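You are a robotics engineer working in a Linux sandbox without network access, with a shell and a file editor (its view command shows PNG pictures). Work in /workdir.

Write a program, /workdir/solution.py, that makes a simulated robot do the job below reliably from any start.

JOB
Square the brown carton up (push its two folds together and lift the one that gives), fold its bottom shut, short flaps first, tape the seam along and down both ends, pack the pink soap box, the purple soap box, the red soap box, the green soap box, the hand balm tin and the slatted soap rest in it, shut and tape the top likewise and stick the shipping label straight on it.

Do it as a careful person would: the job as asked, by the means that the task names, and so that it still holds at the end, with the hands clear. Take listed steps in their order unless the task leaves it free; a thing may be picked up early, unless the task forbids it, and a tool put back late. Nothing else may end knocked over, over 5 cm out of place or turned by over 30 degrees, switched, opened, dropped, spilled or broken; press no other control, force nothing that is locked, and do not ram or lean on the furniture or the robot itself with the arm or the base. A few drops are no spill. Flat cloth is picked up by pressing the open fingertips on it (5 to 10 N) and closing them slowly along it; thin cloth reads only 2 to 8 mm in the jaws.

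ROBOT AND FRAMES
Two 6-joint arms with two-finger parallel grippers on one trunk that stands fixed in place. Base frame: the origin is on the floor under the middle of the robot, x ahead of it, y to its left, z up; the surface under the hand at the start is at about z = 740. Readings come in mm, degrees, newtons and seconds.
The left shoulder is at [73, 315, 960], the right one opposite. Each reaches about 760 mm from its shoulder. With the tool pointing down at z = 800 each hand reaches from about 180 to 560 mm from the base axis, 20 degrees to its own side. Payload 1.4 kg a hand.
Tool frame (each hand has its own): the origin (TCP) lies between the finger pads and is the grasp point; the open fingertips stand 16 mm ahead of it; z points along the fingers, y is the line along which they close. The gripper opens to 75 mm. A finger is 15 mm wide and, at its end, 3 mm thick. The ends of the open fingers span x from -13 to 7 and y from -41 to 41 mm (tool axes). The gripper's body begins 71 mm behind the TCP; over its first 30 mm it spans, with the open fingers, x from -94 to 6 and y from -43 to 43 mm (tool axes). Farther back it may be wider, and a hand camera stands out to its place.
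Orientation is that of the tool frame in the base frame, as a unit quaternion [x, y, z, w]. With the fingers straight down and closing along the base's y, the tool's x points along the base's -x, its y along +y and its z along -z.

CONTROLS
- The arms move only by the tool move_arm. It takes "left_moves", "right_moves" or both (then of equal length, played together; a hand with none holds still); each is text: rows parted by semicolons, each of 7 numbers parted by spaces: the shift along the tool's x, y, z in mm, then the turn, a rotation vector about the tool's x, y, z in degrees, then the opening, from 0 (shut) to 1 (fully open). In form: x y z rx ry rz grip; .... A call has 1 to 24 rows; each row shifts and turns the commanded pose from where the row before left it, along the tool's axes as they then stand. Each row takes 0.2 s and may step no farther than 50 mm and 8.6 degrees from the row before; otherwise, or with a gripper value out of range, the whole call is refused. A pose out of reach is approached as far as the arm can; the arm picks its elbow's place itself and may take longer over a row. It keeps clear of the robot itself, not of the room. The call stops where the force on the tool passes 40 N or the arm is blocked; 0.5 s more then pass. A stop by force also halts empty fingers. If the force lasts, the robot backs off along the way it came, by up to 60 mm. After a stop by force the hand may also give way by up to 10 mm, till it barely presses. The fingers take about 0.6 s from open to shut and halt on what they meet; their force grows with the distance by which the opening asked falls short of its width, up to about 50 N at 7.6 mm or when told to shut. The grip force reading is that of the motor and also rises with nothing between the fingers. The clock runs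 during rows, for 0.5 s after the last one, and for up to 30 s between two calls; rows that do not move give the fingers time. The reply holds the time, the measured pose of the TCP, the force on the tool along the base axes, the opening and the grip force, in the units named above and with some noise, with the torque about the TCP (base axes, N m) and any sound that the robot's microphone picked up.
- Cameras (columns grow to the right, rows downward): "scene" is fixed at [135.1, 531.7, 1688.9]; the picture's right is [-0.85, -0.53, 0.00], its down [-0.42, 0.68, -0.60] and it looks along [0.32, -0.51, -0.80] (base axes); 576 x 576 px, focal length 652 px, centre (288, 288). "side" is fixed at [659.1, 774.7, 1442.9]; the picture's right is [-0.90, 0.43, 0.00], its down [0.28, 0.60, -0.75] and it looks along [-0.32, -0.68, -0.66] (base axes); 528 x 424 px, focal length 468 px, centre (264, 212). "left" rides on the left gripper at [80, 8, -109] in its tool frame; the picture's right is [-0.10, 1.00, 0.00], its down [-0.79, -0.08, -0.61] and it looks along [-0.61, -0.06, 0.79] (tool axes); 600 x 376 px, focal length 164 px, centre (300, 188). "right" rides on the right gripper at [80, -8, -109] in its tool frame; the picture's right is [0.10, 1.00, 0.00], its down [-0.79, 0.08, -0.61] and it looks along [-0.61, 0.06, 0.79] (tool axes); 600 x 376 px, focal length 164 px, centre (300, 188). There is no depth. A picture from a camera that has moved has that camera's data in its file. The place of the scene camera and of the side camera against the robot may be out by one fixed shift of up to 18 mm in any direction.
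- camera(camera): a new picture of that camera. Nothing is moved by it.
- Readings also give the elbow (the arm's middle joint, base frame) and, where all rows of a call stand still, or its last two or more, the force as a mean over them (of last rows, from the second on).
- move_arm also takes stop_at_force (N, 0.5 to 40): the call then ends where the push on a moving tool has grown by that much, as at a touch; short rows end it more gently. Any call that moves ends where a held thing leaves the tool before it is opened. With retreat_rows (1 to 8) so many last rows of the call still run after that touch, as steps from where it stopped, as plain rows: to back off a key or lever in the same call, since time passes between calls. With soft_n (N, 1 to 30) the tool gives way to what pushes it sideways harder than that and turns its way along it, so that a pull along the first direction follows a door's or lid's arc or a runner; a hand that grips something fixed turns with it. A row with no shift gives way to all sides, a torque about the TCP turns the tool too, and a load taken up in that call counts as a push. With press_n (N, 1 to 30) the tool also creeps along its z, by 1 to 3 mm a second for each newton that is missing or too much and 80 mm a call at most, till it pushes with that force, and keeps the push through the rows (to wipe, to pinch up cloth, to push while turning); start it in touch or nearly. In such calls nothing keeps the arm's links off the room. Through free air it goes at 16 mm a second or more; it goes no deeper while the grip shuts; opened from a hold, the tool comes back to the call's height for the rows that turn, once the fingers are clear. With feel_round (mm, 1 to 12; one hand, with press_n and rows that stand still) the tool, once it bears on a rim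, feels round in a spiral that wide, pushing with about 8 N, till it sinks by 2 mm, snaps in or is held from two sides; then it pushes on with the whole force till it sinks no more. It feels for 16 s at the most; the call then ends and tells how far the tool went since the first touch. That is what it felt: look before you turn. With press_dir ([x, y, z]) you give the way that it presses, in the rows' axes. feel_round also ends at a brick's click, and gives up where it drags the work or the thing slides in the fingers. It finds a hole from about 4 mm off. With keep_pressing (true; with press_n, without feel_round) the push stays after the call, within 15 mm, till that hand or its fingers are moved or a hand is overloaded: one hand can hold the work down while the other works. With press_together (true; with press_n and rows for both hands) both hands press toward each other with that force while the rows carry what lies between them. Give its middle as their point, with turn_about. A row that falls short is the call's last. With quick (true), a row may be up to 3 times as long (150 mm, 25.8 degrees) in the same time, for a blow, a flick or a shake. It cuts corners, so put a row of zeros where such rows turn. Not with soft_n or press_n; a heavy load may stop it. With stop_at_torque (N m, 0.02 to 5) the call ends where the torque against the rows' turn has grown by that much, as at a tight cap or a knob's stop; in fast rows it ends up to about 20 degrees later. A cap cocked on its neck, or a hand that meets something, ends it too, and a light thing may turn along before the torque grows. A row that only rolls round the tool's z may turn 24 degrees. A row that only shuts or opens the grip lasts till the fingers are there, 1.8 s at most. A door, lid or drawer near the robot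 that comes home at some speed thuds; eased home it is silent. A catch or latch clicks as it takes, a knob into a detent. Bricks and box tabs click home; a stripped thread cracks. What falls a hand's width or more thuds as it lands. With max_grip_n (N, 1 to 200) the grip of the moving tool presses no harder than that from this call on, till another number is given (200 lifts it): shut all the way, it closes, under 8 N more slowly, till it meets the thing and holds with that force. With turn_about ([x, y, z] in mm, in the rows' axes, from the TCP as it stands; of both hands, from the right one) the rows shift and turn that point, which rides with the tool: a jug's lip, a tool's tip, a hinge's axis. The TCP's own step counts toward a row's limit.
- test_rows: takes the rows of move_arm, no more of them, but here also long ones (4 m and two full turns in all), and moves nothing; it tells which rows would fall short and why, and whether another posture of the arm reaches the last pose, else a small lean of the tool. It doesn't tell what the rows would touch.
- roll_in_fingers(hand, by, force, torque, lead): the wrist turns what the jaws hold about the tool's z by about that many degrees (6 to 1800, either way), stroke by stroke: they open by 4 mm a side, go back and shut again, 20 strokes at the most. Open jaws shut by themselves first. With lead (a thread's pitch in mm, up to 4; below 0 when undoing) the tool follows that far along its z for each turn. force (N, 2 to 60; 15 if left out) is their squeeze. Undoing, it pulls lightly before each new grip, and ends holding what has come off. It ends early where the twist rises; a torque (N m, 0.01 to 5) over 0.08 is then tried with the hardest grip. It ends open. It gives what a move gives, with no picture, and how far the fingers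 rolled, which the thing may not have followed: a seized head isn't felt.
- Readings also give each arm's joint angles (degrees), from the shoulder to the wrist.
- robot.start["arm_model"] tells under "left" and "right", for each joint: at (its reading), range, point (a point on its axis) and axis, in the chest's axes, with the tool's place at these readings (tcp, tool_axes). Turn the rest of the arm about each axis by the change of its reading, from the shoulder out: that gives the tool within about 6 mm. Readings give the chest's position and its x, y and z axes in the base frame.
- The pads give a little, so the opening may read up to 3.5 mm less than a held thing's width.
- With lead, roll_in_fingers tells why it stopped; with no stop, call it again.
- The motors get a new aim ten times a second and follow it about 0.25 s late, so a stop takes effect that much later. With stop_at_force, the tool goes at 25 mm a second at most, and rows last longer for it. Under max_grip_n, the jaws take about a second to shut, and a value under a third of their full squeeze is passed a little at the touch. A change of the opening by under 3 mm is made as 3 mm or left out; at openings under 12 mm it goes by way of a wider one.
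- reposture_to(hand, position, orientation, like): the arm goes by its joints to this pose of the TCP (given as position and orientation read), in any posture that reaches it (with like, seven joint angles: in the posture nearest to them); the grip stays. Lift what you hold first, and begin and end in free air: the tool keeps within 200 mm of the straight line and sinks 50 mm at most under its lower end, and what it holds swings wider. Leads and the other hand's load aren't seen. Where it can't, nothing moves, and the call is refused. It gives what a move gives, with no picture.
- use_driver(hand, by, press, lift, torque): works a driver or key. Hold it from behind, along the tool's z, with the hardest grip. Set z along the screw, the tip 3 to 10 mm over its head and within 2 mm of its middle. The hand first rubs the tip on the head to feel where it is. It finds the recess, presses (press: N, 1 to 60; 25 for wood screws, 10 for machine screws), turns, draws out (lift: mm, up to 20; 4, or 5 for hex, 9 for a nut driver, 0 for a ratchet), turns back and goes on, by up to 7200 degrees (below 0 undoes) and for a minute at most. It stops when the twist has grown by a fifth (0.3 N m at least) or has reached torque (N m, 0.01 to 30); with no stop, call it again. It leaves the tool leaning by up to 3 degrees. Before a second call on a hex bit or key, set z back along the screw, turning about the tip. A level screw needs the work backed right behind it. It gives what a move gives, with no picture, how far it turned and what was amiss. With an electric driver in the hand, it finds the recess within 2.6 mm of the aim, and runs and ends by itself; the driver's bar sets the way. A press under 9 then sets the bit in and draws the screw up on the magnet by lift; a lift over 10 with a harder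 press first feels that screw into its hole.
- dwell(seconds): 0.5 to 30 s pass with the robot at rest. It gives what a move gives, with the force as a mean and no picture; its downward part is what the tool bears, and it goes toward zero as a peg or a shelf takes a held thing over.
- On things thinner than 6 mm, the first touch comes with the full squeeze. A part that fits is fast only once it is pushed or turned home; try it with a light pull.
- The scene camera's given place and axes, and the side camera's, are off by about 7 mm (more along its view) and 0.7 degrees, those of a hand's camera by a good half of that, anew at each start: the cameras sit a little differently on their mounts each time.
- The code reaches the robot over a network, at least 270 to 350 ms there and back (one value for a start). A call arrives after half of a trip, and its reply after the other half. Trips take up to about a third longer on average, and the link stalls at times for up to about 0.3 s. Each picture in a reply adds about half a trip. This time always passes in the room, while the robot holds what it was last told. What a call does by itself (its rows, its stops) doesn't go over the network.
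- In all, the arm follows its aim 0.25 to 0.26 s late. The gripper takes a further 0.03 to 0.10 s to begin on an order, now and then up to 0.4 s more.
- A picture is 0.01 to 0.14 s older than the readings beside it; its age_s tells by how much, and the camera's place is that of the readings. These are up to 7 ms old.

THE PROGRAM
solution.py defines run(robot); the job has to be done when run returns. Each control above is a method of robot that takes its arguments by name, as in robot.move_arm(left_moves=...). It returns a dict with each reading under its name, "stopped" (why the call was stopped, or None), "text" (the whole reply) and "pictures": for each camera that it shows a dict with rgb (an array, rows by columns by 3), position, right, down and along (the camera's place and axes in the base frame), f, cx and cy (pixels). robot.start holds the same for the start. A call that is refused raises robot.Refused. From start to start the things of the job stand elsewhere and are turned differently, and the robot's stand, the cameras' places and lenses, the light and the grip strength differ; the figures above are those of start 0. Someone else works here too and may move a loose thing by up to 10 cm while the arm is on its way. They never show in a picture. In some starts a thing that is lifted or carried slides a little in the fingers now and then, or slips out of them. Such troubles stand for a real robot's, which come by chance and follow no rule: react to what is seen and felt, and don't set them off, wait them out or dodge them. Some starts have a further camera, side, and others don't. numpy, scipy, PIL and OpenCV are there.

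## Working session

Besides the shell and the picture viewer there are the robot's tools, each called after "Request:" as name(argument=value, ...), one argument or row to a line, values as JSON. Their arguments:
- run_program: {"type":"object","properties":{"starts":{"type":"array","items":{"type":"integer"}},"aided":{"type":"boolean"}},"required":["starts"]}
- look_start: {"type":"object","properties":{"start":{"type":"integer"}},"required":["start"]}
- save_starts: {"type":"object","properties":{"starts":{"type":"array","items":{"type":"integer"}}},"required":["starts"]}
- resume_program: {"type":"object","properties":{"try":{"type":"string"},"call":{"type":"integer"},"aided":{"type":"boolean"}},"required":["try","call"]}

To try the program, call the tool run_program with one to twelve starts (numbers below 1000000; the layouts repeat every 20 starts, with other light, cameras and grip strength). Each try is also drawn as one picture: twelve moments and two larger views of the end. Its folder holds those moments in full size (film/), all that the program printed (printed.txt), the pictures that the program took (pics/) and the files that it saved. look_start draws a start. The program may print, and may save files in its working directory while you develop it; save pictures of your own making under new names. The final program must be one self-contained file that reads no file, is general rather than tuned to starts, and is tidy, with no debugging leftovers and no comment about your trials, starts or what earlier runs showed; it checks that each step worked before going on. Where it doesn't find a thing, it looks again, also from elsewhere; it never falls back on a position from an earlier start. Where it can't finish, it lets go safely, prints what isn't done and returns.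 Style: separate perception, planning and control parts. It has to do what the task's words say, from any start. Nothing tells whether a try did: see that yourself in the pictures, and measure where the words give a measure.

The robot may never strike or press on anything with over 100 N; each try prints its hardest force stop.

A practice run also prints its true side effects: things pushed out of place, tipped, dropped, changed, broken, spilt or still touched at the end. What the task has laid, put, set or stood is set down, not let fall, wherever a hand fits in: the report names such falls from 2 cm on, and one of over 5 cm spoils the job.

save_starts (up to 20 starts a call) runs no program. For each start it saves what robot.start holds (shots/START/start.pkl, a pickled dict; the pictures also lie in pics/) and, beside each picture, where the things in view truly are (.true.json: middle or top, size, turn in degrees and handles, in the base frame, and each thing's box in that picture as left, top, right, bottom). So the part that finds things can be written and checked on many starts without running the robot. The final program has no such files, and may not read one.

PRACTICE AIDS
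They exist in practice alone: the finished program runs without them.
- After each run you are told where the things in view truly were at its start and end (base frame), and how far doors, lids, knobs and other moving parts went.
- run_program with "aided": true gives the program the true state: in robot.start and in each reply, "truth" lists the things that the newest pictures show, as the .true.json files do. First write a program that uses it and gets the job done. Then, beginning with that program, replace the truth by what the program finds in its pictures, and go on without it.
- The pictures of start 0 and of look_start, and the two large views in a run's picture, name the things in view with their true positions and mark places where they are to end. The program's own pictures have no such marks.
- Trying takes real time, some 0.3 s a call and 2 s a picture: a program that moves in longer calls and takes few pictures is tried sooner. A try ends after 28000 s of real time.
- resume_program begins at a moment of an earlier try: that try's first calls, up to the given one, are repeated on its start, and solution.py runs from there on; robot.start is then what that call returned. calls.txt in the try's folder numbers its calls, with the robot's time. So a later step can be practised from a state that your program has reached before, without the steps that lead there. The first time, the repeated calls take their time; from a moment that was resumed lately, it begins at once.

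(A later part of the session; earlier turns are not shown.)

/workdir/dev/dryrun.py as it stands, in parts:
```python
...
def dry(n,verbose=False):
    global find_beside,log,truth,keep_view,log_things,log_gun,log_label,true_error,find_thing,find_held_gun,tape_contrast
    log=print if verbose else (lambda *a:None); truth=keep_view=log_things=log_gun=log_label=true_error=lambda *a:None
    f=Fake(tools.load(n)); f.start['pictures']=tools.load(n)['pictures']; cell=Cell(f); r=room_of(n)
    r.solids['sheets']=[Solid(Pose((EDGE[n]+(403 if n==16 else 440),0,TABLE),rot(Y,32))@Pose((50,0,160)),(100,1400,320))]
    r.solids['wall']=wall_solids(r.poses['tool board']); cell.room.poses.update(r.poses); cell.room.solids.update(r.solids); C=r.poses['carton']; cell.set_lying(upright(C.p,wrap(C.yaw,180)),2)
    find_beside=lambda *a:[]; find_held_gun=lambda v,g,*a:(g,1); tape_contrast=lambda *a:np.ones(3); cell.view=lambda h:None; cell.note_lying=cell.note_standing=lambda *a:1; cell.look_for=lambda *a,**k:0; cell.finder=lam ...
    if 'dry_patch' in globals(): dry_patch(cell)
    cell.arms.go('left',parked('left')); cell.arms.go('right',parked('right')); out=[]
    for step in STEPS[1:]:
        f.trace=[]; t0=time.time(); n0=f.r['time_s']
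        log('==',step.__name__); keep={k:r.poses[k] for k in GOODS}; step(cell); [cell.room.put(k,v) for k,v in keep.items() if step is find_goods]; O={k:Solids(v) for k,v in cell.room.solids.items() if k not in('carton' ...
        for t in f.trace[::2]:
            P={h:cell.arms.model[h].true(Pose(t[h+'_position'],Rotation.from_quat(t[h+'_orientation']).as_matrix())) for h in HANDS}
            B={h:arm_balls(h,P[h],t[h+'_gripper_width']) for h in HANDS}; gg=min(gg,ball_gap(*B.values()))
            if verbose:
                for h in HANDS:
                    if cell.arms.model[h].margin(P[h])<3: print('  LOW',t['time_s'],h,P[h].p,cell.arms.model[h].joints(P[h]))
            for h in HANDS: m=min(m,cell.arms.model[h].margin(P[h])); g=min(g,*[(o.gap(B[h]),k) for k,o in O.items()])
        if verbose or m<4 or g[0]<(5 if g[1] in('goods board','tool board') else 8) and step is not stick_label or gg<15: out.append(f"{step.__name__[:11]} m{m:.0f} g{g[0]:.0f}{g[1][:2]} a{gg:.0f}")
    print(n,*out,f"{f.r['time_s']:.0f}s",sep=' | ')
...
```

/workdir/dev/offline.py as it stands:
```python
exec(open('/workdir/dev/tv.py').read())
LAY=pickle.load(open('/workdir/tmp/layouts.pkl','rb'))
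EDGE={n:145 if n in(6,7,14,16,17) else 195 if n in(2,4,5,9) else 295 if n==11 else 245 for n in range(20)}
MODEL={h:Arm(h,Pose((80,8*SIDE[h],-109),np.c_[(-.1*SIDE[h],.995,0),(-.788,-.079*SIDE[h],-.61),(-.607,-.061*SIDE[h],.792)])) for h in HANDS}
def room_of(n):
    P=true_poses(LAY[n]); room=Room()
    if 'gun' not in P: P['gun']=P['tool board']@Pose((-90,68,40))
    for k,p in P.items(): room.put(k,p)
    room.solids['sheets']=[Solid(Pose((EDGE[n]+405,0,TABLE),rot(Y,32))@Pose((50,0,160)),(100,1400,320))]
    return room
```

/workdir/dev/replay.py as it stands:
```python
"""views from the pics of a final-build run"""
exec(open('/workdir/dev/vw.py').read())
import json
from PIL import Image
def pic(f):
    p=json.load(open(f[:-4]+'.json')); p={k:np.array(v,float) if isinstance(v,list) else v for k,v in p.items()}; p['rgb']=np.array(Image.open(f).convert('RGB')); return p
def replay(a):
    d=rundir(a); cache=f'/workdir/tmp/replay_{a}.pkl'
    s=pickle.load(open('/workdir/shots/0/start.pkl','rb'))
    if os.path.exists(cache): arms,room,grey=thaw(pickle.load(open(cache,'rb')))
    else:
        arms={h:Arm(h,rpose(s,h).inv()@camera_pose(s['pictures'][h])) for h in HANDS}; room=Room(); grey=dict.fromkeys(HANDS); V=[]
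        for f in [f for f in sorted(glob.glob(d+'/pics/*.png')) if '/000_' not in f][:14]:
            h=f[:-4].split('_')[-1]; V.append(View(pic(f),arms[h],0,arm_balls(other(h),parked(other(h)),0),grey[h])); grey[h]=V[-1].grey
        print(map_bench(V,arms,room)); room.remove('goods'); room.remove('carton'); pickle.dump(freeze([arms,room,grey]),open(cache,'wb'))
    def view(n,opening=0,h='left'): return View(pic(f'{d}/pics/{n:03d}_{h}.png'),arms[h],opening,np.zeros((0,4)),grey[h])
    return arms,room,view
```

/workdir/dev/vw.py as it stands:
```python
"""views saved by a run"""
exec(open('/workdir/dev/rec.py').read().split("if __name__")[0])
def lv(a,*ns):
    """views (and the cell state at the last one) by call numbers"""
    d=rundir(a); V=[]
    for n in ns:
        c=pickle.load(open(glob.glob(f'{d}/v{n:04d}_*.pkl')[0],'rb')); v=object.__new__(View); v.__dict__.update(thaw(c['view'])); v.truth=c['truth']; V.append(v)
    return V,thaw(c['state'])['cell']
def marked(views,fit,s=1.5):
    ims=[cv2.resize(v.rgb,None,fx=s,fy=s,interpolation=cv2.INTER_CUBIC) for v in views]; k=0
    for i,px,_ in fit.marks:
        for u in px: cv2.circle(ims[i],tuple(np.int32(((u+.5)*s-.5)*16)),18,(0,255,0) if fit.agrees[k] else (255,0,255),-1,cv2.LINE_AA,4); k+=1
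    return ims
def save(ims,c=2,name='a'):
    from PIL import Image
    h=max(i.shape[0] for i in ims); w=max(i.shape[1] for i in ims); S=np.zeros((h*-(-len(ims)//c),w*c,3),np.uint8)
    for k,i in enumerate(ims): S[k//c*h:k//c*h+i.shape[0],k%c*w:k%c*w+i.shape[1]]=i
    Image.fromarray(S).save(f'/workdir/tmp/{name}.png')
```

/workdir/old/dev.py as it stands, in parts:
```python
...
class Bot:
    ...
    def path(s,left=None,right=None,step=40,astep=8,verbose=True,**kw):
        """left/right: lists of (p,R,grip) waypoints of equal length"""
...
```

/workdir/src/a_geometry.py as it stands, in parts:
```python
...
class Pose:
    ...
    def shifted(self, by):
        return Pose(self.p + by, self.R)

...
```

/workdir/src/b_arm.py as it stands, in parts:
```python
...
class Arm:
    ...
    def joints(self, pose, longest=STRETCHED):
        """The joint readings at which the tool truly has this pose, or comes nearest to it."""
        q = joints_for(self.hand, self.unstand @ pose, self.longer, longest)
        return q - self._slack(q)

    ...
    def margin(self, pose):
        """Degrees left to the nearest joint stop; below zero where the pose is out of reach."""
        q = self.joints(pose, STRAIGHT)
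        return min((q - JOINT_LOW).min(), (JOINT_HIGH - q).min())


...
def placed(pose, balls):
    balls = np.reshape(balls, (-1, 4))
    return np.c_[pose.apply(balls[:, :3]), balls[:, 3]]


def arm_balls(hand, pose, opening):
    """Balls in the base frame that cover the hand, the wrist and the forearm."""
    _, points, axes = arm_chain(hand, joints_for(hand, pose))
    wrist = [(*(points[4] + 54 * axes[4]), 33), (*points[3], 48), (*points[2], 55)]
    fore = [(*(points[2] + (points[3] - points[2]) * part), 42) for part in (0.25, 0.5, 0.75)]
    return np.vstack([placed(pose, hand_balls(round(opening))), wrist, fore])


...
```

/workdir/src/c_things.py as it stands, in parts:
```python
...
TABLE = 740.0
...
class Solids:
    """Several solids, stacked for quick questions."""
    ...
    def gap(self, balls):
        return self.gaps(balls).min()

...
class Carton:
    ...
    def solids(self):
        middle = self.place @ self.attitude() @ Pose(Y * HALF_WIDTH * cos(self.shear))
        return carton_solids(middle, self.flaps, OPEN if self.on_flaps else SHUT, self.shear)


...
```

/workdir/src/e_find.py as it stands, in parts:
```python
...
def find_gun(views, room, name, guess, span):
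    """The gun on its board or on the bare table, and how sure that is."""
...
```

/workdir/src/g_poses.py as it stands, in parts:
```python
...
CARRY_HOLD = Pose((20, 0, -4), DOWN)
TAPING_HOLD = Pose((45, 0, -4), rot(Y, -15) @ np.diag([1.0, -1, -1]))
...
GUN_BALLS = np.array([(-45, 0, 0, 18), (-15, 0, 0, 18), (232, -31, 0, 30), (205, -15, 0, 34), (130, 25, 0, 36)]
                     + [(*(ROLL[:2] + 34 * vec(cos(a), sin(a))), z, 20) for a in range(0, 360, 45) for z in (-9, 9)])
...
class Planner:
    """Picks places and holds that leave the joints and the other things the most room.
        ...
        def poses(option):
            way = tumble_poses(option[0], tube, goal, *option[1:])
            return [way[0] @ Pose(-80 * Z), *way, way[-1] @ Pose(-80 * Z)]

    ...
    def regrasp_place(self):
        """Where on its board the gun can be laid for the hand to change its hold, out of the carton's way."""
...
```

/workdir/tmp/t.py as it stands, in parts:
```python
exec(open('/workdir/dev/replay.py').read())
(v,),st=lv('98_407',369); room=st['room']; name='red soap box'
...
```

View /workdir/runs/100_start516/film.png

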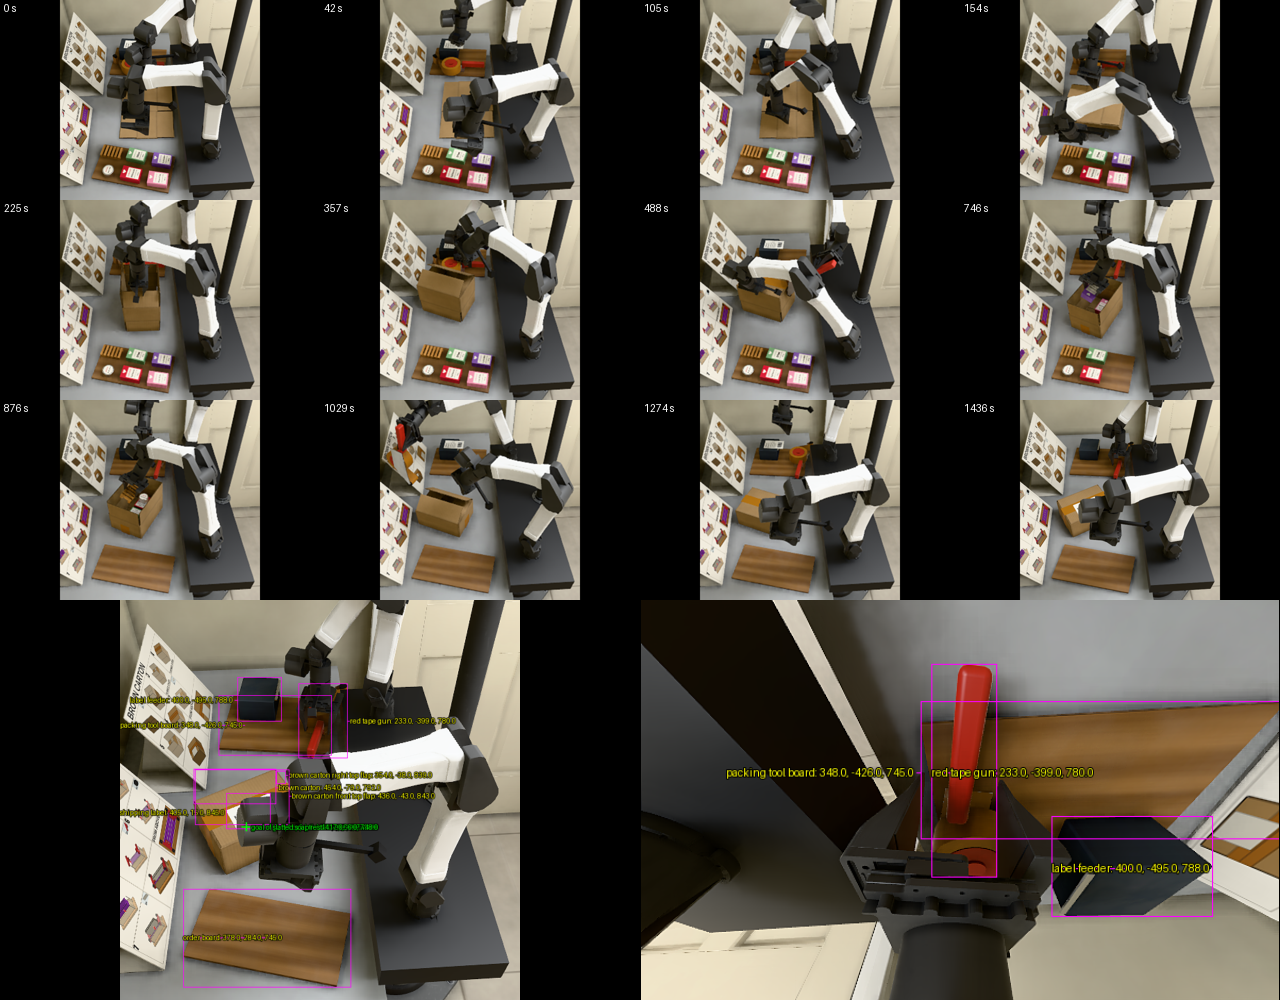

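```bash
cd /workdir; head -c 600 runs/100_start516/calls.txt; echo; wc runs/100_start51[67]/calls.txt; cat dev/rec.py | head -30; grep -n "reach\|left the tool" runs/100_start516/calls.txt | cut -c1-200 | head -30; ls runs/100_start516/pics | tail -30
```

```text
1 2.2 s move_arm
2 4.7 s move_arm
3 5.1 s camera
4 7.7 s move_arm
5 8.1 s camera
6 11.8 s move_arm
7 12.2 s camera
8 17.3 s move_arm
9 17.7 s camera
10 22.6 s move_arm
11 23.0 s camera
12 26.9 s move_arm
13 27.3 s camera
14 33.2 s move_arm
15 36.1 s move_arm
16 36.5 s camera
17 42.3 s move_arm
18 46.0 s move_arm
19 49.0 s move_arm
20 49.3 s camera
21 52.1 s move_arm
22 52.5 s camera
23 56.1 s move_arm
24 56.6 s camera
25 61.8 s move_arm
26 62.2 s camera
27 67.3 s move_arm
28 67.6 s camera
29 71.5 s move_arm
30 71.9 s camera
31 77.8 s move_arm
32 80.7 s move_arm
33 81.2 s camera
34 87.2 s move_
  668  2672 13765 runs/100_start516/calls.txt
  641  2564 13181 runs/100_start517/calls.txt
 1309  5236 26946 total
"""python3 dev/rec.py RUNDIR from to [hand]: true tip, aim and force per call"""
exec(open('/workdir/dev/offline.py').read())
import glob
def rundir(a):
    n,_,s=a.partition('_'); return sorted(glob.glob(f'/workdir/runs/{int(n):03d}_start{s or "*"}'))[0]
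def load_rec(d):
    f=open(d+'/rec.pkl','rb'); R=[]
    while 1:
        try: R.append(pickle.load(f))
        except EOFError: return R
def model_of(d):
    for f in sorted(glob.glob(d+'/ck_*.pkl'))[-1:]+sorted(glob.glob(d+'/v0*.pkl'))[-1:]+sorted(glob.glob('/workdir/runs/*_'+d.split('_')[-1]+'/ck_00*'))[-1:]:
        c=pickle.load(open(f,'rb')); return thaw(c.get('state',c)['model'])
def rpose(r,h): return Pose(r[h+'_position'],Rotation.from_quat(r[h+'_orientation']).as_matrix())
if __name__=='__main__':
    d=rundir(sys.argv[1]); M=model_of(d)
    for r in load_rec(d):
        if int(sys.argv[2])<=r['n']<=int(sys.argv[3]):
            for h in HANDS:
                if len(sys.argv)<5 or h[0] in sys.argv[4]:
                    P=M[h].true(rpose(r,h)); A=M[h].true(Pose(*r['aim'][h]))
                    print(r['n'],h[0],'t%.1f'%r['time_s'],P(0,0,16)-TABLE*Z,'aim+',A(0,0,16)-P(0,0,16),'F',np.array(r[h+'_ft_force']),'w',r[h+'_gripper_width'],(r['stopped'] or '')[:40])
662_right.json
662_right.png
670_right.json
670_right.png
673_left.json
673_left.png
674_right.json
674_right.png
677_right.json
677_right.png
683_left.json
683_left.png
684_right.json
684_right.png
691_left.json
691_left.png
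692_right.json
692_right.png
695_right.json
695_right.png
706_left.json
706_left.png
707_right.json
707_right.png
721_left.json
721_left.png
722_right.json
722_right.png
726_right.json
726_right.png
```

```bash
cd /workdir; cat src/b_arm.py | sed -n 1,117p; cat src/f_plan.py; grep -n "GUN\|ROLL\|HANDLE" src/c_things.py
```

```text
# --------------------------------------------------------------------------------------
# The arms' build
# --------------------------------------------------------------------------------------
SHOULDER_OUT, UPPER_ARM, FOREARM, FOREARM_RISE, WRIST_LINK = 20.0, 264.0, 245.0, 60.0, 74.0
STRAIGHT, STRETCHED = 516.3, 510.0  # shoulder to wrist: a straight elbow may flip over, so it is never asked for
TCP_FROM_WRIST = vec(44, 0, 166)
HAND_MASS_CENTRE = vec(-40, 0, -100)
FINGERTIP = 16.0
FULL_OPENING = 75.0
# azimuth, shoulder, elbow, wrist pitch, wrist swing, roll
JOINT_LOW = vec(-140, -88, 30, -86, -88, -118)
JOINT_HIGH = vec(140, 118, 175, 86, 88, 118)
JOINT_STIFFNESS = vec(300, 300, 300, 15, 14, 11)  # N m per radian
WRIST_SAG = vec(0, 0, 0, 0.0037, 0.0037, 0)  # degrees per mm of the hand's lever
TOOL_AT_ZERO = np.array([[0, 0, 1], [0, 1, 0], [-1, 0, 0]], float)


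def other(hand):
    return HANDS[1 - HANDS.index(hand)]


def arm_base(hand):
    return vec(60, 300 * SIDE[hand], 960)


def joints_for(hand, pose, longer=0.0, longest=STRAIGHT):
    """The joint angles that give this tool pose, or come nearest to it with the wrist no farther out than longest."""
    wrist = pose.apply(-TCP_FROM_WRIST) - arm_base(hand)
    azimuth = heading(wrist)
    R = rot(Z, -azimuth) @ pose.R
    swing = np.degrees(np.arcsin(max(-1, min(1, R[1, 2]))))
    pitch = heading((R[0, 2], -R[2, 2]))
    out = math.hypot(*wrist[:2]) - SHOULDER_OUT - longer - WRIST_LINK * cos(pitch)
    up = wrist[2] + WRIST_LINK * sin(pitch)
    fore, span = math.hypot(FOREARM, FOREARM_RISE), max(40, min(longest, math.hypot(out, up)))
    rise = heading((out, up))
    upper = rise + math.degrees(math.acos(min(1, (UPPER_ARM ** 2 + span ** 2 - fore ** 2) / (2 * UPPER_ARM * span))))
    lower = heading((span * cos(rise) - UPPER_ARM * cos(upper), span * sin(rise) - UPPER_ARM * sin(upper)))
    lower -= heading((FOREARM, FOREARM_RISE))
    roll = heading(((rot(Y, pitch) @ rot(Z, swing) @ TOOL_AT_ZERO).T @ R)[:, 0])
    return vec(azimuth, 90 - upper, upper - lower, pitch + lower, swing, roll)


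def arm_chain(hand, q, longer=0.0):
    """The tool pose, and a point and the direction of each joint's axis."""
    p, R = arm_base(hand), np.eye(3)
    links = (((0, 0, 0), Z, q[0]), ((SHOULDER_OUT + longer, 0, 0), Y, q[1] - 90), ((UPPER_ARM, 0, 0), Y, q[2]),
             ((FOREARM, 0, FOREARM_RISE), Y, q[3]), ((WRIST_LINK, 0, 0), Z, q[4]), ((0, 0, 0), X, q[5]))
    points, axes = np.empty((2, 6, 3))
    for i, (offset, axis, angle) in enumerate(links):
        p, R = p + R @ offset, R @ rot(axis, angle)
        points[i], axes[i] = p, R @ axis
    R = R @ TOOL_AT_ZERO
    return Pose(p + R @ TCP_FROM_WRIST, R), points, axes


def joint_torques(points, axes, force, at):
    """The torque (N mm) that a force at a point puts on each joint."""
    return ((at - points) @ cross_matrix(force) * axes).sum(axis=1)


class Arm:
    """An arm as it truly stands. Its readings are off by small errors that calibration finds:
    six joint offsets, the tool's shift in a middling pose, the base's tilt, the length, the camera's mount."""

    SPREAD = vec(0.3, 0.4, 0.4, 2.2, 2.2, 2.8, 2.5, 2.5, 5, 0.3, 0.3, 1, 3.5, 3.5, 8, 0.3, 0.3, 0.3)

    def __init__(self, hand, given_mount, errors=None):
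        self.hand, self.given_mount = hand, given_mount
        self.errors = np.zeros(len(self.SPREAD)) if errors is None else errors
        side = SIDE[hand]
        usual = vec(0, 0.45, 0, 0, 0, 0, 0.5, -1.5 * side, -3.8, 0.2 * side, -0.5, -2.5, 0, 0, 0, 0, 0, 0)
        self.offsets, shift, tilt, (self.longer,), mount = np.split(usual + self.errors, (6, 9, 11, 12))
        self.mount = given_mount @ Pose(mount[:3], from_rotvec(mount[3:]))
        middling = Pose((380, 300 * side, 850), DOWN)
        drift = arm_chain(hand, joints_for(hand, middling) + self.offsets)[0].p - middling.p
        self.stand = Pose(shift - drift).turned(from_rotvec((*tilt, 0)), arm_base(hand))
        self.unstand = self.stand.inv()

    def _slack(self, q):
        pose, points, axes = arm_chain(self.hand, q)
        return self.offsets + WRIST_SAG * joint_torques(points, axes, -Z, pose.apply(HAND_MASS_CENTRE))

    def at(self, q):
        """Where the tool truly is at these joint readings."""
        return self.stand @ arm_chain(self.hand, q + self._slack(q), self.longer)[0]

    def joints(self, pose, longest=STRETCHED):
        """The joint readings at which the tool truly has this pose, or comes nearest to it."""
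        q = joints_for(self.hand, self.unstand @ pose, self.longer, longest)
        return q - self._slack(q)

    def true(self, read):
        return self.at(joints_for(self.hand, read))

    def to_read(self, pose):
        return arm_chain(self.hand, np.clip(self.joints(pose), JOINT_LOW, JOINT_HIGH))[0]

    def margin(self, pose):
        """Degrees left to the nearest joint stop; below zero where the pose is out of reach."""
        q = self.joints(pose, STRAIGHT)
        return min((q - JOINT_LOW).min(), (JOINT_HIGH - q).min())


def under_load(hand, pose, *loads):
    """What to aim at so that the soft arm rests at pose while it exerts loads: (force, point)."""
    q = joints_for(hand, pose)
    _, points, axes = arm_chain(hand, q)
    torque = sum(joint_torques(points, axes, force, at) for force, at in loads) / 1000
    return arm_chain(hand, q + np.degrees(torque / JOINT_STIFFNESS))[0]


def tip_pose(point, R, tip=(0, 0, FINGERTIP)):
    """The tool pose that puts the middle between the fingertips, or another spot of the tool, at this point."""
    return Pose(point - R @ tip, R)


# --------------------------------------------------------------------------------------
# Planning: ways through the room
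# --------------------------------------------------------------------------------------
def route(arm, start, goal, opening, obstacles, other_arm, held=(), room_wanted=22.0):
    """Poses from start to goal that keep the arm and what it holds (balls in the tool frame) clear,
    and by how many mm the best way found falls short of that."""

    def gap(q):
        pose = arm.at(q)
        if arm.margin(pose) < -1:
            return -99.0
        balls = np.vstack([arm_balls(arm.hand, pose, opening), placed(pose, held)])
        return min(obstacles.gap(balls), ball_gap(balls, other_arm) - 15)

    q0, q1 = arm.joints(start), arm.joints(goal)
    gap0, gap1 = gap(q0), gap(q1)
    chance = np.random.default_rng(0)
    best, least = None, np.inf
    for trial in range(400):
        spread = vec(12, 14, 14, 14, 8, 8) * min(1.8, 0.4 + trial / 40)
        parts = np.sort(chance.uniform(0, 1, 0 if trial == 0 else 1 if trial < 80 else 2))
        vias = [np.clip(q0 + (q1 - q0) * t + chance.normal(size=6) * spread, JOINT_LOW + 5, JOINT_HIGH - 5)
                for t in parts]
        knots = [q0, *vias, q1]
        way = np.vstack([np.linspace(a, b, int(np.abs((b - a) * (1.5, 1.5, 1, 1, 1, 0.7)).max() / 6) + 2)[1:]
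                         for a, b in zip(knots, knots[1:])])
        short = 0.0
        for i in chance.permutation(len(way)):
            wanted = min(room_wanted, gap0 - 1 + 4 * (i + 1), gap1 - 1 + 4 * (len(way) - 1 - i))
            short = max(short, wanted - gap(way[i]))
            if short >= least:
                break
        if short < least:
            best, least = way, short
        if least == 0:
            break
    return [arm.at(q) for q in best[:-1]] + [goal], least


def parked(hand):
    return tip_pose(vec(290, 350 * SIDE[hand], 1010), rot(Y, -12) @ DOWN)


def survey_poses(hand):
    """Views of the table from postures unlike enough to show all of an arm's errors."""
    postures = ((-24, -8, 100, 68, 0, -24), (-9, -9, 133, 22, 21, 42), (-3, 42, 75, 75, -43, 2),
                (-1, 7, 123, 79, -39, -81), (-57, -27, 160, -10, 6, -64), (-53, 22, 97, 68, 40, -37),
                (-61, 14, 110, 65, 25, 105))
    mirror = vec(SIDE[hand], 1, 1, 1, SIDE[hand], SIDE[hand])
    return [arm_chain(hand, mirror * posture)[0] for posture in postures]


173:GUN_HALF, GUN_WEIGHT, GUN_MASS_CENTRE = 29.0, 4.8, vec(124, 10, 0)
174:ROLL, ROLL_RADIUS = vec(130, 25.5, 0), 53.0
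175:ROLLER = vec(232, -31.5, 0)
176:HANDLE_WIDTH, TAPE_WIDTH = 24.0, 48.0
180:    return [Solid(gun @ Pose((6.5, 0, 0)), (125, HANDLE_WIDTH, 26), "red"),
181:            Solid(gun @ Pose(ROLL), (2 * ROLL_RADIUS, 2 * ROLL_RADIUS, 52), "tape", drum=True),
182:            Solid(gun @ Pose(ROLL + 26 * Z), (74, 74, 3), "red", drum=True),
189:                                  Solid(gun @ Pose(ROLLER), (26, 22, TAPE_WIDTH), "tape")]
```

```bash
cd /workdir; sed -n 545,668p runs/100_start516/calls.txt | awk '{printf "%s:%s:%s ", $1,$2,substr($4,1,3)}'; echo; ls runs/100_start516/pics/*.png | tail -28 | xargs -n1 basename | tr '\n' ' '; cat > dev/gunfail.py <<'E'
exec(open('/workdir/dev/replay.py').read())
a=sys.argv[1]; arms,room,view=replay(a); home=room.poses['gun']; print('home',fp(home),'board',fp(room.poses['tool board']))
pl=Planner(arms,room); rp=pl.regrasp_place(); print('regrasp',fp(rp))
g=rp
for n in map(int,sys.argv[2:]):
    v=view(n,65,'right'); p,s=find_gun([v],room,'gun',g,135); print(n,'tool',v.tool.p.round(),'gun',fp(p),p.p[2]-TABLE,round(s,2))
    if s>.55: g=p
for nm,G in (('regrasp',rp),('found',g)):
  for hn,h in (('carry',CARRY_HOLD),('tape',TAPING_HOLD)):
    for up in (0,50,110,165):
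        P=(G@h).shifted(up*Z); print(nm,hn,up,arms['right'].joints(P).round(),round(arms['right'].margin(P)))
E
python3 dev/gunfail.py 100_516 662 670 674 677 684 692 695 707 722 726
```

```text
545:1159.5:mov 546:1161.1:mov 547:1162.1:mov 548:1164.0:mov 549:1167.3:mov 550:1172.8:mov 551:1175.1:mov 552:1175.5:cam 553:1179.1:mov 554:1181.8:mov 555:1182.2:cam 556:1182.7:cam 557:1188.8:mov 558:1191.3:mov 559:1191.6:cam 560:1193.6:mov 561:1195.2:mov 562:1196.3:mov 563:1198.2:mov 564:1201.6:mov 565:1206.9:mov 566:1209.1:mov 567:1209.5:cam 568:1213.0:mov 569:1215.9:mov 570:1216.3:cam 571:1216.8:cam 572:1222.8:mov 573:1224.9:mov 574:1225.3:cam 575:1227.3:mov 576:1228.9:mov 577:1229.9:mov 578:1231.8:mov 579:1235.1:mov 580:1240.4:mov 581:1242.7:mov 582:1243.0:cam 583:1246.7:mov 584:1249.6:mov 585:1250.0:cam 586:1250.5:cam 587:1256.6:mov 588:1258.9:mov 589:1259.2:cam 590:1261.2:mov 591:1262.7:mov 592:1263.8:mov 593:1265.6:mov 594:1269.0:mov 595:1274.3:mov 596:1276.6:mov 597:1277.0:cam 598:1280.5:mov 599:1283.3:mov 600:1283.8:cam 601:1284.3:cam 602:1290.3:mov 603:1292.4:mov 604:1292.8:cam 605:1294.7:mov 606:1296.1:mov 607:1297.1:mov 608:1299.1:mov 609:1302.4:mov 610:1307.7:mov 611:1310.0:mov 612:1310.4:cam 613:1314.0:mov 614:1316.8:mov 615:1317.2:cam 616:1317.7:cam 617:1323.7:mov 618:1326.0:mov 619:1326.4:cam 620:1328.3:mov 621:1329.9:mov 622:1331.8:mov 623:1337.5:mov 624:1338.9:mov 625:1339.3:cam 626:1339.9:cam 627:1341.9:mov 628:1345.8:mov 629:1347.7:mov 630:1349.4:mov 631:1353.2:mov 632:1353.6:cam 633:1354.2:cam 634:1358.2:mov 635:1362.5:mov 636:1362.9:cam 637:1369.0:mov 638:1370.7:mov 639:1372.2:mov 640:1373.9:mov 641:1375.1:mov 642:1377.6:mov 643:1379.3:mov 644:1385.0:mov 645:1387.3:mov 646:1390.6:mov 647:1391.0:cam 648:1391.5:cam 649:1394.5:mov 650:1395.9:mov 651:1398.2:mov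 652:1399.6:mov 653:1402.1:mov 654:1403.8:mov 655:1405.4:mov 656:1408.0:mov 657:1410.7:mov 658:1412.0:mov 659:1414.1:mov 660:1418.3:mov 661:1418.7:cam 662:1419.3:cam 663:1423.2:mov 664:1426.5:mov 665:1431.9:mov 666:1432.2:cam 667:1434.1:mov 668:1435.7:mov 
612_right.png 615_right.png 624_right.png 627_left.png 628_right.png 631_right.png 639_right.png 642_left.png 643_right.png 646_right.png 655_right.png 658_left.png 659_right.png 662_right.png 670_right.png 673_left.png 674_right.png 677_right.png 683_left.png 684_right.png 691_left.png 692_right.png 695_right.png 706_left.png 707_right.png 721_left.png 722_right.png 726_right.png [np.float64(0.9229864785420341), np.float64(0.7410714285714286), np.float64(0.8338278931750742), np.float64(0.9337271955060154), np.float64(0.6656441717791411)]
home (263,-360,-6.1) board (348,-429,-6.8)
regrasp (265,-314,-105.0)
662 tool [ 233. -326.  887.] gun (238,-309,-104.2) 40.0 0.77
670 tool [ 239. -297.  897.] gun (239,-306,-104.1) 40.0 0.66
674 tool [ 327.  -75. 1050.] gun (104,-441,-149.1) 40.0 0.0
677 tool [ 231. -327.  886.] gun (238,-309,-103.9) 40.0 0.77
684 tool [ 387. -110.  909.] gun (103,-444,-148.9) 40.0 0.0
692 tool [ 326.  -82. 1003.] gun (103,-444,-148.9) 40.0 0.0
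695 tool [ 379. -484.  943.] gun (242,-307,-104.7) 40.0 0.54
707 tool [348.  -9. 929.] gun (218,-276,-143.3) 40.0 0.2
722 tool [ 327.  -93. 1002.] gun (103,-444,-148.9) 40.0 0.0
726 tool [ 234. -331.  886.] gun (244,-308,-106.0) 40.0 0.78
regrasp carry 0 [-20.  10. 148.  25.  -3.  86.] 27
regrasp carry 50 [-20.  -1. 144.  40.  -3.  86.] 31
regrasp carry 110 [-20.  -9. 135.  57.  -3.  86.] 29
regrasp carry 165 [-20. -13. 125.  70.  -3.  86.] 16
regrasp tape 0 [  8.  18. 144.  27. -16. -65.] 31
regrasp tape 50 [  8.   7. 140.  41. -16. -65.] 35
regrasp tape 110 [  8.  -2. 133.  57. -16. -65.] 29
regrasp tape 165 [  7.  -7. 124.  71. -16. -66.] 15
found carry 0 [-20.   5. 154.  24.  -3.  87.] 21
found carry 50 [-20.  -6. 149.  40.  -3.  87.] 26
found carry 110 [-20. -15. 139.  58.  -3.  87.] 28
found carry 165 [-20. -18. 129.  72.  -3.  87.] 14
found tape 0 [ 10.  15. 148.  26. -16. -62.] 27
found tape 50 [ 10.   3. 144.  41. -16. -62.] 31
found tape 110 [ 10.  -6. 137.  59. -16. -62.] 27
found tape 165 [ 10. -11. 127.  73. -16. -62.] 13
```

```bash
cd /workdir; grep -n '"robot"' src/c_things.py; sed -n 165,205p src/c_things.py; sed -n 150,260p runs/100_start509/calls.txt | awk '{printf "%s:%s:%s ", $1,$2,substr($4,1,3)}'; echo; ls runs/100_start509/pics/*.png | xargs -n1 basename | tr '\n' ' ' | cut -c600-1700; ls runs/100_start509/film
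```

```text
55:                       "robot": [Solid(Pose((20, 0, 804)), (292, 880, 124)), Solid(Pose((0, 0, 1200)), (60, 60, 700))]
71:        return above[2] - Solids(self.without(but, "robot")).hits(above, -Z[None]).min()


def resting(size, stuff):
    return lambda place: [Solid(place @ Pose(Z * size[2] / 2), size, stuff)]


# The gun's frame: origin in the handle, x toward the head, z along the roller's axle (up where it lies).
BOARD = 11.0
GUN_HALF, GUN_WEIGHT, GUN_MASS_CENTRE = 29.0, 4.8, vec(124, 10, 0)
ROLL, ROLL_RADIUS = vec(130, 25.5, 0), 53.0
ROLLER = vec(232, -31.5, 0)
HANDLE_WIDTH, TAPE_WIDTH = 24.0, 48.0


def gun_solids(gun):
    return [Solid(gun @ Pose((6.5, 0, 0)), (125, HANDLE_WIDTH, 26), "red"),
            Solid(gun @ Pose(ROLL), (2 * ROLL_RADIUS, 2 * ROLL_RADIUS, 52), "tape", drum=True),
            Solid(gun @ Pose(ROLL + 26 * Z), (74, 74, 3), "red", drum=True),
            Solid(gun @ Pose((215, -24, 0)), (62, 44, 56))]


def hanging_gun_solids(gun):
    """The gun as it shows from the front: its handle, its roll, and the tape that runs from there to the roller."""
    return gun_solids(gun)[:2] + [Solid(gun @ Pose((198.5, 5.5, 0), rot(Z, -64)), (96, 1, TAPE_WIDTH), "tape"),
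                                  Solid(gun @ Pose(ROLLER), (26, 22, TAPE_WIDTH), "tape")]


# The label's frame: origin in its middle, x along it, into the feeder.
LABEL_SIZE, FEEDER_HEIGHT = vec(114, 76, 0.3), 75.0


def label_solids(label):
    return [Solid(label, LABEL_SIZE, "white")]


def feeder_solids(label):
    body = Solid(label @ Pose((30, 0, -FEEDER_HEIGHT / 2 - 0.5)), (110, 120, FEEDER_HEIGHT), "dark")
    return label_solids(label) + [body]


# The goods, in the order of packing. Each one's frame lies under its middle, with x along it.
150:316.7:cam 151:318.5:mov 152:321.4:mov 153:322.9:mov 154:325.7:mov 155:328.4:mov 156:331.3:mov 157:332.6:mov 158:336.2:mov 159:338.3:mov 160:341.1:mov 161:341.5:cam 162:345.7:mov 163:348.6:mov 164:348.9:cam 165:349.4:cam 166:354.8:mov 167:355.1:cam 168:357.0:mov 169:359.8:mov 170:361.3:mov 171:364.1:mov 172:366.4:mov 173:372.0:mov 174:374.9:mov 175:377.1:mov 176:379.4:mov 177:381.2:mov 178:386.9:mov 179:388.1:mov 180:390.4:mov 181:392.4:mov 182:394.6:mov 183:396.9:mov 184:399.1:mov 185:401.4:mov 186:403.6:mov 187:405.3:mov 188:406.7:mov 189:408.2:mov 190:408.5:cam 191:412.4:mov 192:414.4:mov 193:416.7:mov 194:417.0:cam 195:420.9:mov 196:424.6:mov 197:424.9:cam 198:425.4:cam 199:430.8:mov 200:431.2:cam 201:433.0:mov 202:435.9:mov 203:437.1:mov 204:439.9:mov 205:442.2:mov 206:448.0:mov 207:450.8:mov 208:453.1:mov 209:455.3:mov 210:456.9:mov 211:458.7:mov 212:460.1:mov 213:460.4:cam 214:466.3:mov 215:469.9:mov 216:470.3:cam 217:472.1:mov 218:474.9:mov 219:476.4:mov 220:479.2:mov 221:484.9:mov 222:486.7:mov 223:490.8:mov 224:491.1:cam 225:494.8:mov 226:498.2:mov 227:499.7:mov 228:501.6:mov 229:504.4:mov 230:506.6:mov 231:508.5:mov 232:509.7:mov 233:511.4:mov 234:513.4:mov 235:515.2:mov 236:517.5:mov 237:519.3:mov 238:521.8:mov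 239:524.2:mov 240:526.6:mov 241:528.9:mov 242:530.7:mov 243:532.8:mov 244:534.6:mov 245:536.8:mov 246:538.7:mov 247:540.3:mov 248:543.8:mov 249:548.2:mov 250:553.9:mov 251:555.1:mov 252:557.4:mov 253:559.2:mov 254:561.1:mov 255:562.6:mov 256:562.9:cam 257:567.4:mov 258:571.2:mov 259:571.5:cam 260:572.0:cam 
right.png 232_right.png 235_left.png 236_right.png 238_right.png 252_right.png 256_right.png 265_left.png 299_right.png 303_left.png 304_right.png 307_left.png 308_right.png 320_left.png 321_right.png 324_left.png 325_right.png 336_left.png 338_right.png 341_left.png 351_left.png 352_right.png 356_left.png 358_left.png 362_left.png 375_left.png 382_left.png 383_right.png 388_left.png 394_left.png 406_left.png 413_left.png 415_right.png 420_left.png 424_left.png 431_left.png 432_right.png 438_left.png 443_left.png 450_left.png 451_right.png 456_left.png 461_left.png 468_left.png 469_right.png 474_left.png 478_left.png 485_left.png 486_right.png 491_left.png 494_left.png 495_right.png 520_left.png 521_right.png 524_left.png 536_left.png 537_right.png 541_left.png 542_right.png 554_left.png 555_right.png 557_right.png 566_left.png 599_right.png 602_left.png 603_right.png 605_right.png 618_right.png 622_left.png 623_right.png 629_left.png 630_right.png 633_right.png 644_left.png 645_right.png 659_left.png 660_right.png 
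00_0s.png
01_48s.png
02_106s.png
03_152s.png
04_213s.png
05_295s.png
06_460s.png
07_629s.png
08_774s.png
09_907s.png
10_1119s.png
11_1261s.png
```

```bash
cd /workdir; sed -n 105,150p runs/100_start509/calls.txt | awk '{printf "%s:%s:%s ", $1,$2,substr($4,1,3)}'; echo; ls runs/100_start509/pics/*.png | xargs -n1 basename | tr '\n' ' ' | cut -c250-640; python3 - <<'E'
from PIL import Image, ImageDraw
import glob,os
d='/workdir/runs/100_start509/pics/'
F=[f for f in sorted(glob.glob(d+'*.png')) if 130<=int(os.path.basename(f)[:3])<=240 and 'right' in f]
print([os.path.basename(f) for f in F])
F=F[-12:]
im=Image.new('RGB',(1500,314*4))
for i,f in enumerate(F):
    t=Image.open(f).convert('RGB').resize((500,314)); ImageDraw.Draw(t).text((4,4),os.path.basename(f),fill='yellow'); im.paste(t,(i%3*500,i//3*314))
im.save('/workdir/tmp/m.png')
E
```

```text
105:225.7:mov 106:228.9:mov 107:230.6:mov 108:236.4:dwe 109:238.0:mov 110:239.2:mov 111:240.5:mov 112:244.6:mov 113:248.0:mov 114:248.4:cam 115:248.8:cam 116:252.4:mov 117:254.5:mov 118:254.8:cam 119:256.5:mov 120:257.9:mov 121:262.2:mov 122:263.2:mov 123:265.9:mov 124:269.7:dwe 125:270.9:mov 126:272.6:mov 127:273.8:mov 128:277.1:mov 129:279.9:mov 130:280.2:cam 131:280.8:cam 132:283.5:mov 133:284.9:mov 134:285.2:cam 135:285.7:cam 136:287.1:mov 137:288.5:mov 138:289.7:mov 139:291.0:mov 140:292.2:mov 141:293.4:mov 142:294.8:mov 143:303.6:dwe 144:305.4:mov 145:309.9:mov 146:312.2:mov 147:312.5:cam 148:313.0:cam 149:316.4:mov 150:316.7:cam 
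ft.png 051_right.png 086_left.png 087_right.png 091_left.png 102_left.png 103_right.png 106_left.png 107_right.png 125_left.png 126_right.png 129_right.png 142_left.png 143_right.png 147_left.png 161_left.png 162_right.png 165_left.png 166_right.png 180_left.png 181_right.png 183_right.png 195_right.png 198_left.png 200_right.png 202_right.png 227_right.png 232_right.png 235_left.png 236_
['143_right.png', '162_right.png', '166_right.png', '181_right.png', '183_right.png', '195_right.png', '200_right.png', '202_right.png', '227_right.png', '232_right.png', '236_right.png', '238_right.png']
```

View /workdir/tmp/m.png

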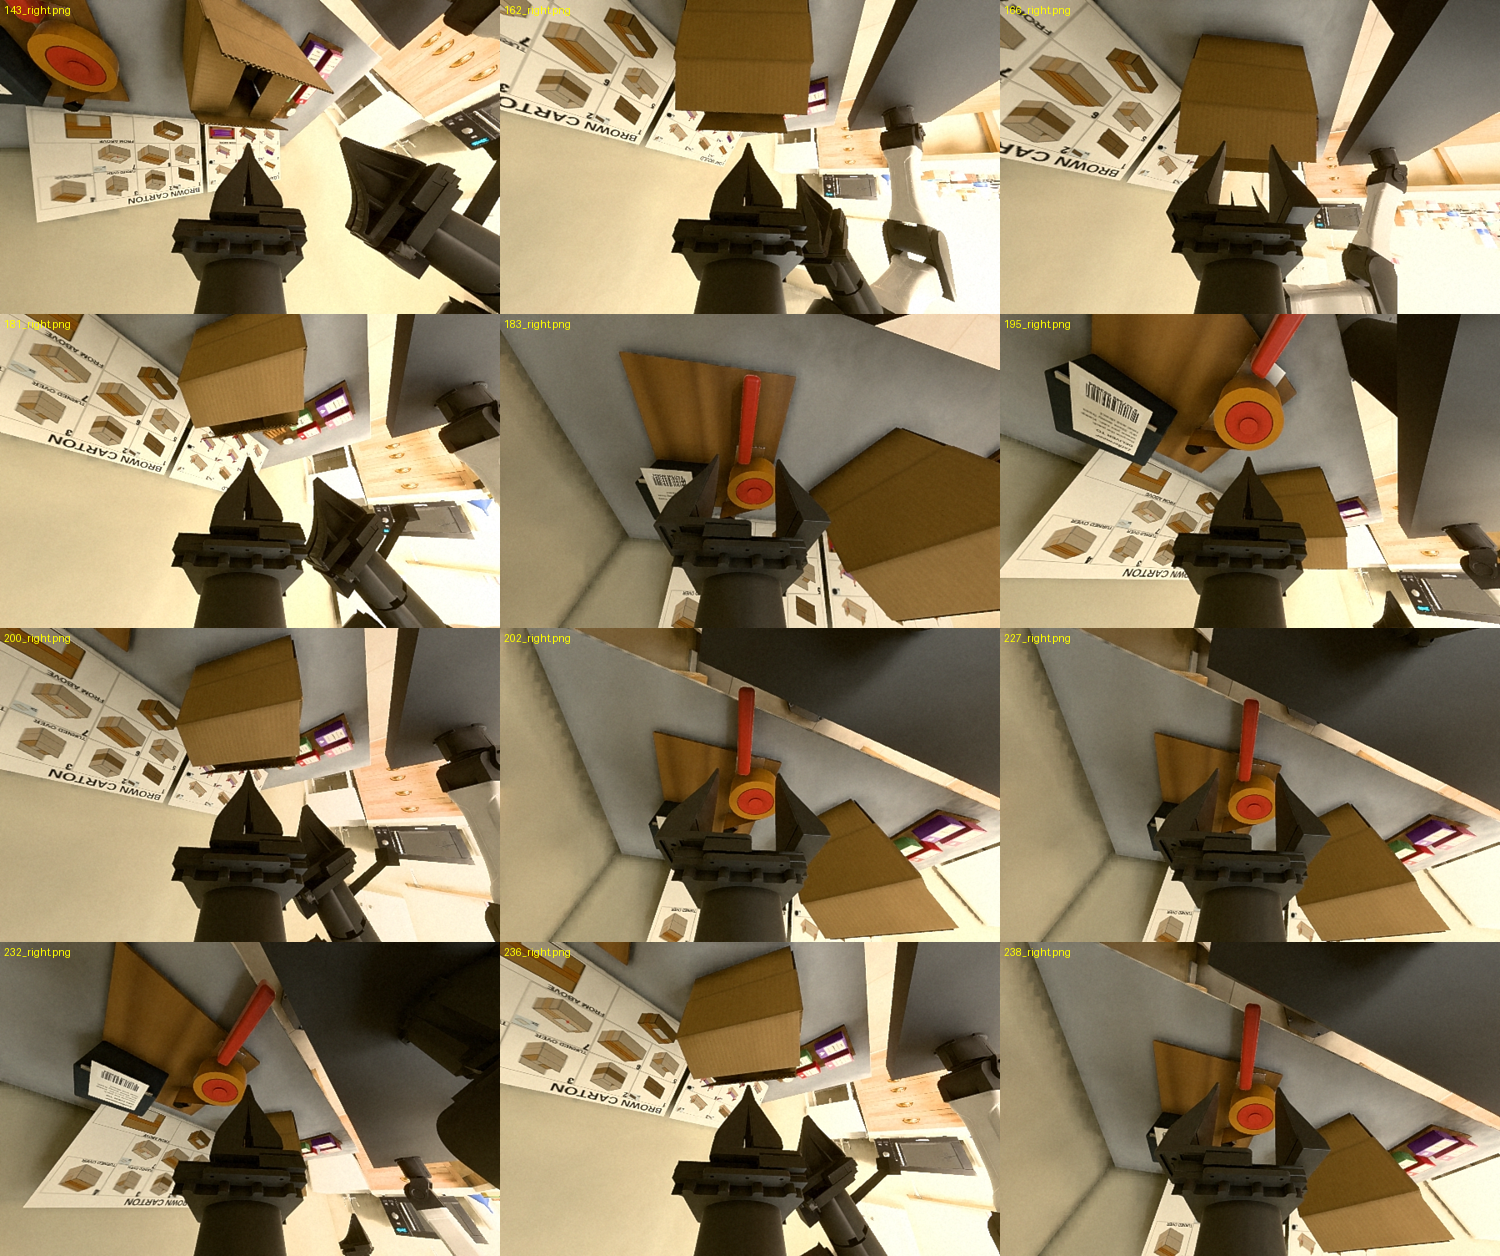

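```bash
cd /workdir; cat >> dev/gunfail.py <<'E'
RB=Solids(room.solids['robot'])
for nm,G in (('home',home),('regrasp',rp),('found',g)):
  for hn,h in (('carry',CARRY_HOLD),('tape',TAPING_HOLD)):
    print(nm,hn,'hand gap',[round(RB.gap(arm_balls('right',(G@h).shifted(up*Z),65))) for up in (0,45,110,165)],'gun gap',[round(RB.gap(placed(G.shifted(up*Z),GUN_BALLS))) for up in (0,45,110,165)])
E
python3 dev/gunfail.py 100_509 183 195 202 227 232 238 | grep -v "^regrasp [ct]\w* [0-9]"; python3 dev/gunfail.py 100_516 662 | grep "gap"; ls runs/100_start517/pics/*right.png | tail -32 | xargs -n1 basename | cut -c1-3 | tr '\n' ' '
```

```text
[np.float64(0.9116424116424117), np.float64(0.7220447284345048), np.float64(0.7884130982367759), np.float64(0.824390243902439), np.float64(0.7039274924471299)]
home (335,-340,6.0) board (436,-390,5.3)
regrasp (311,-353,-95.0)
183 tool [ 353. -338.  880.] gun (356,-221,-48.5) 40.0 0.51
195 tool [ 332. -319.  901.] gun (237,-228,-49.4) 40.0 0.63
202 tool [ 240. -364.  887.] gun (323,-180,-94.0) 40.0 0.7
227 tool [ 237. -369.  886.] gun (418,-199,-133.3) 40.0 0.82
232 tool [ 234. -353.  902.] gun (467,-250,-164.0) 40.0 0.8
238 tool [ 247. -367.  888.] gun (445,-221,-148.1) 40.0 0.79
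found carry 0 [  7.  27. 121.  29.   2. 153.] -35
found carry 50 [  7.  20. 117.  40.   2. 153.] -35
found carry 110 [  7.  14. 110.  53.   2. 153.] -35
found carry 165 [  8.  11. 101.  65.   2. 153.] -35
found tape 0 [ 13.  49.  86.  56.  -3. -20.] 30
found tape 50 [ 13.  44.  83.  64.  -3. -20.] 22
found tape 110 [ 13.  40.  76.  75.  -3. -20.] 11
found tape 165 [ 13.  38.  66.  87.  -3. -20.] -1
home carry hand gap [89, 106, 148, 168] gun gap [106, 106, 108, 129]
home tape hand gap [95, 96, 117, 150] gun gap [106, 106, 108, 129]
regrasp carry hand gap [82, 83, 101, 122] gun gap [112, 112, 113, 129]
regrasp tape hand gap [85, 86, 101, 120] gun gap [112, 112, 113, 129]
found carry hand gap [158, 159, 178, 203] gun gap [36, 36, 40, 73]
found tape hand gap [182, 184, 186, 187] gun gap [36, 36, 40, 73]
home carry hand gap [21, 56, 83, 113] gun gap [34, 34, 39, 76]
home tape hand gap [22, 26, 61, 91] gun gap [34, 34, 39, 76]
regrasp carry hand gap [19, 25, 54, 83] gun gap [37, 37, 39, 70]
regrasp tape hand gap [36, 36, 50, 79] gun gap [37, 37, 39, 70]
found carry hand gap [-6, 4, 30, 67] gun gap [12, 12, 15, 57]
found tape hand gap [10, 10, 25, 64] gun gap [12, 12, 15, 57]
477 494 498 511 513 555 559 562 572 576 578 586 590 592 601 605 607 615 619 621 630 634 636 644 648 650 656 664 667 678 692 697 
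```

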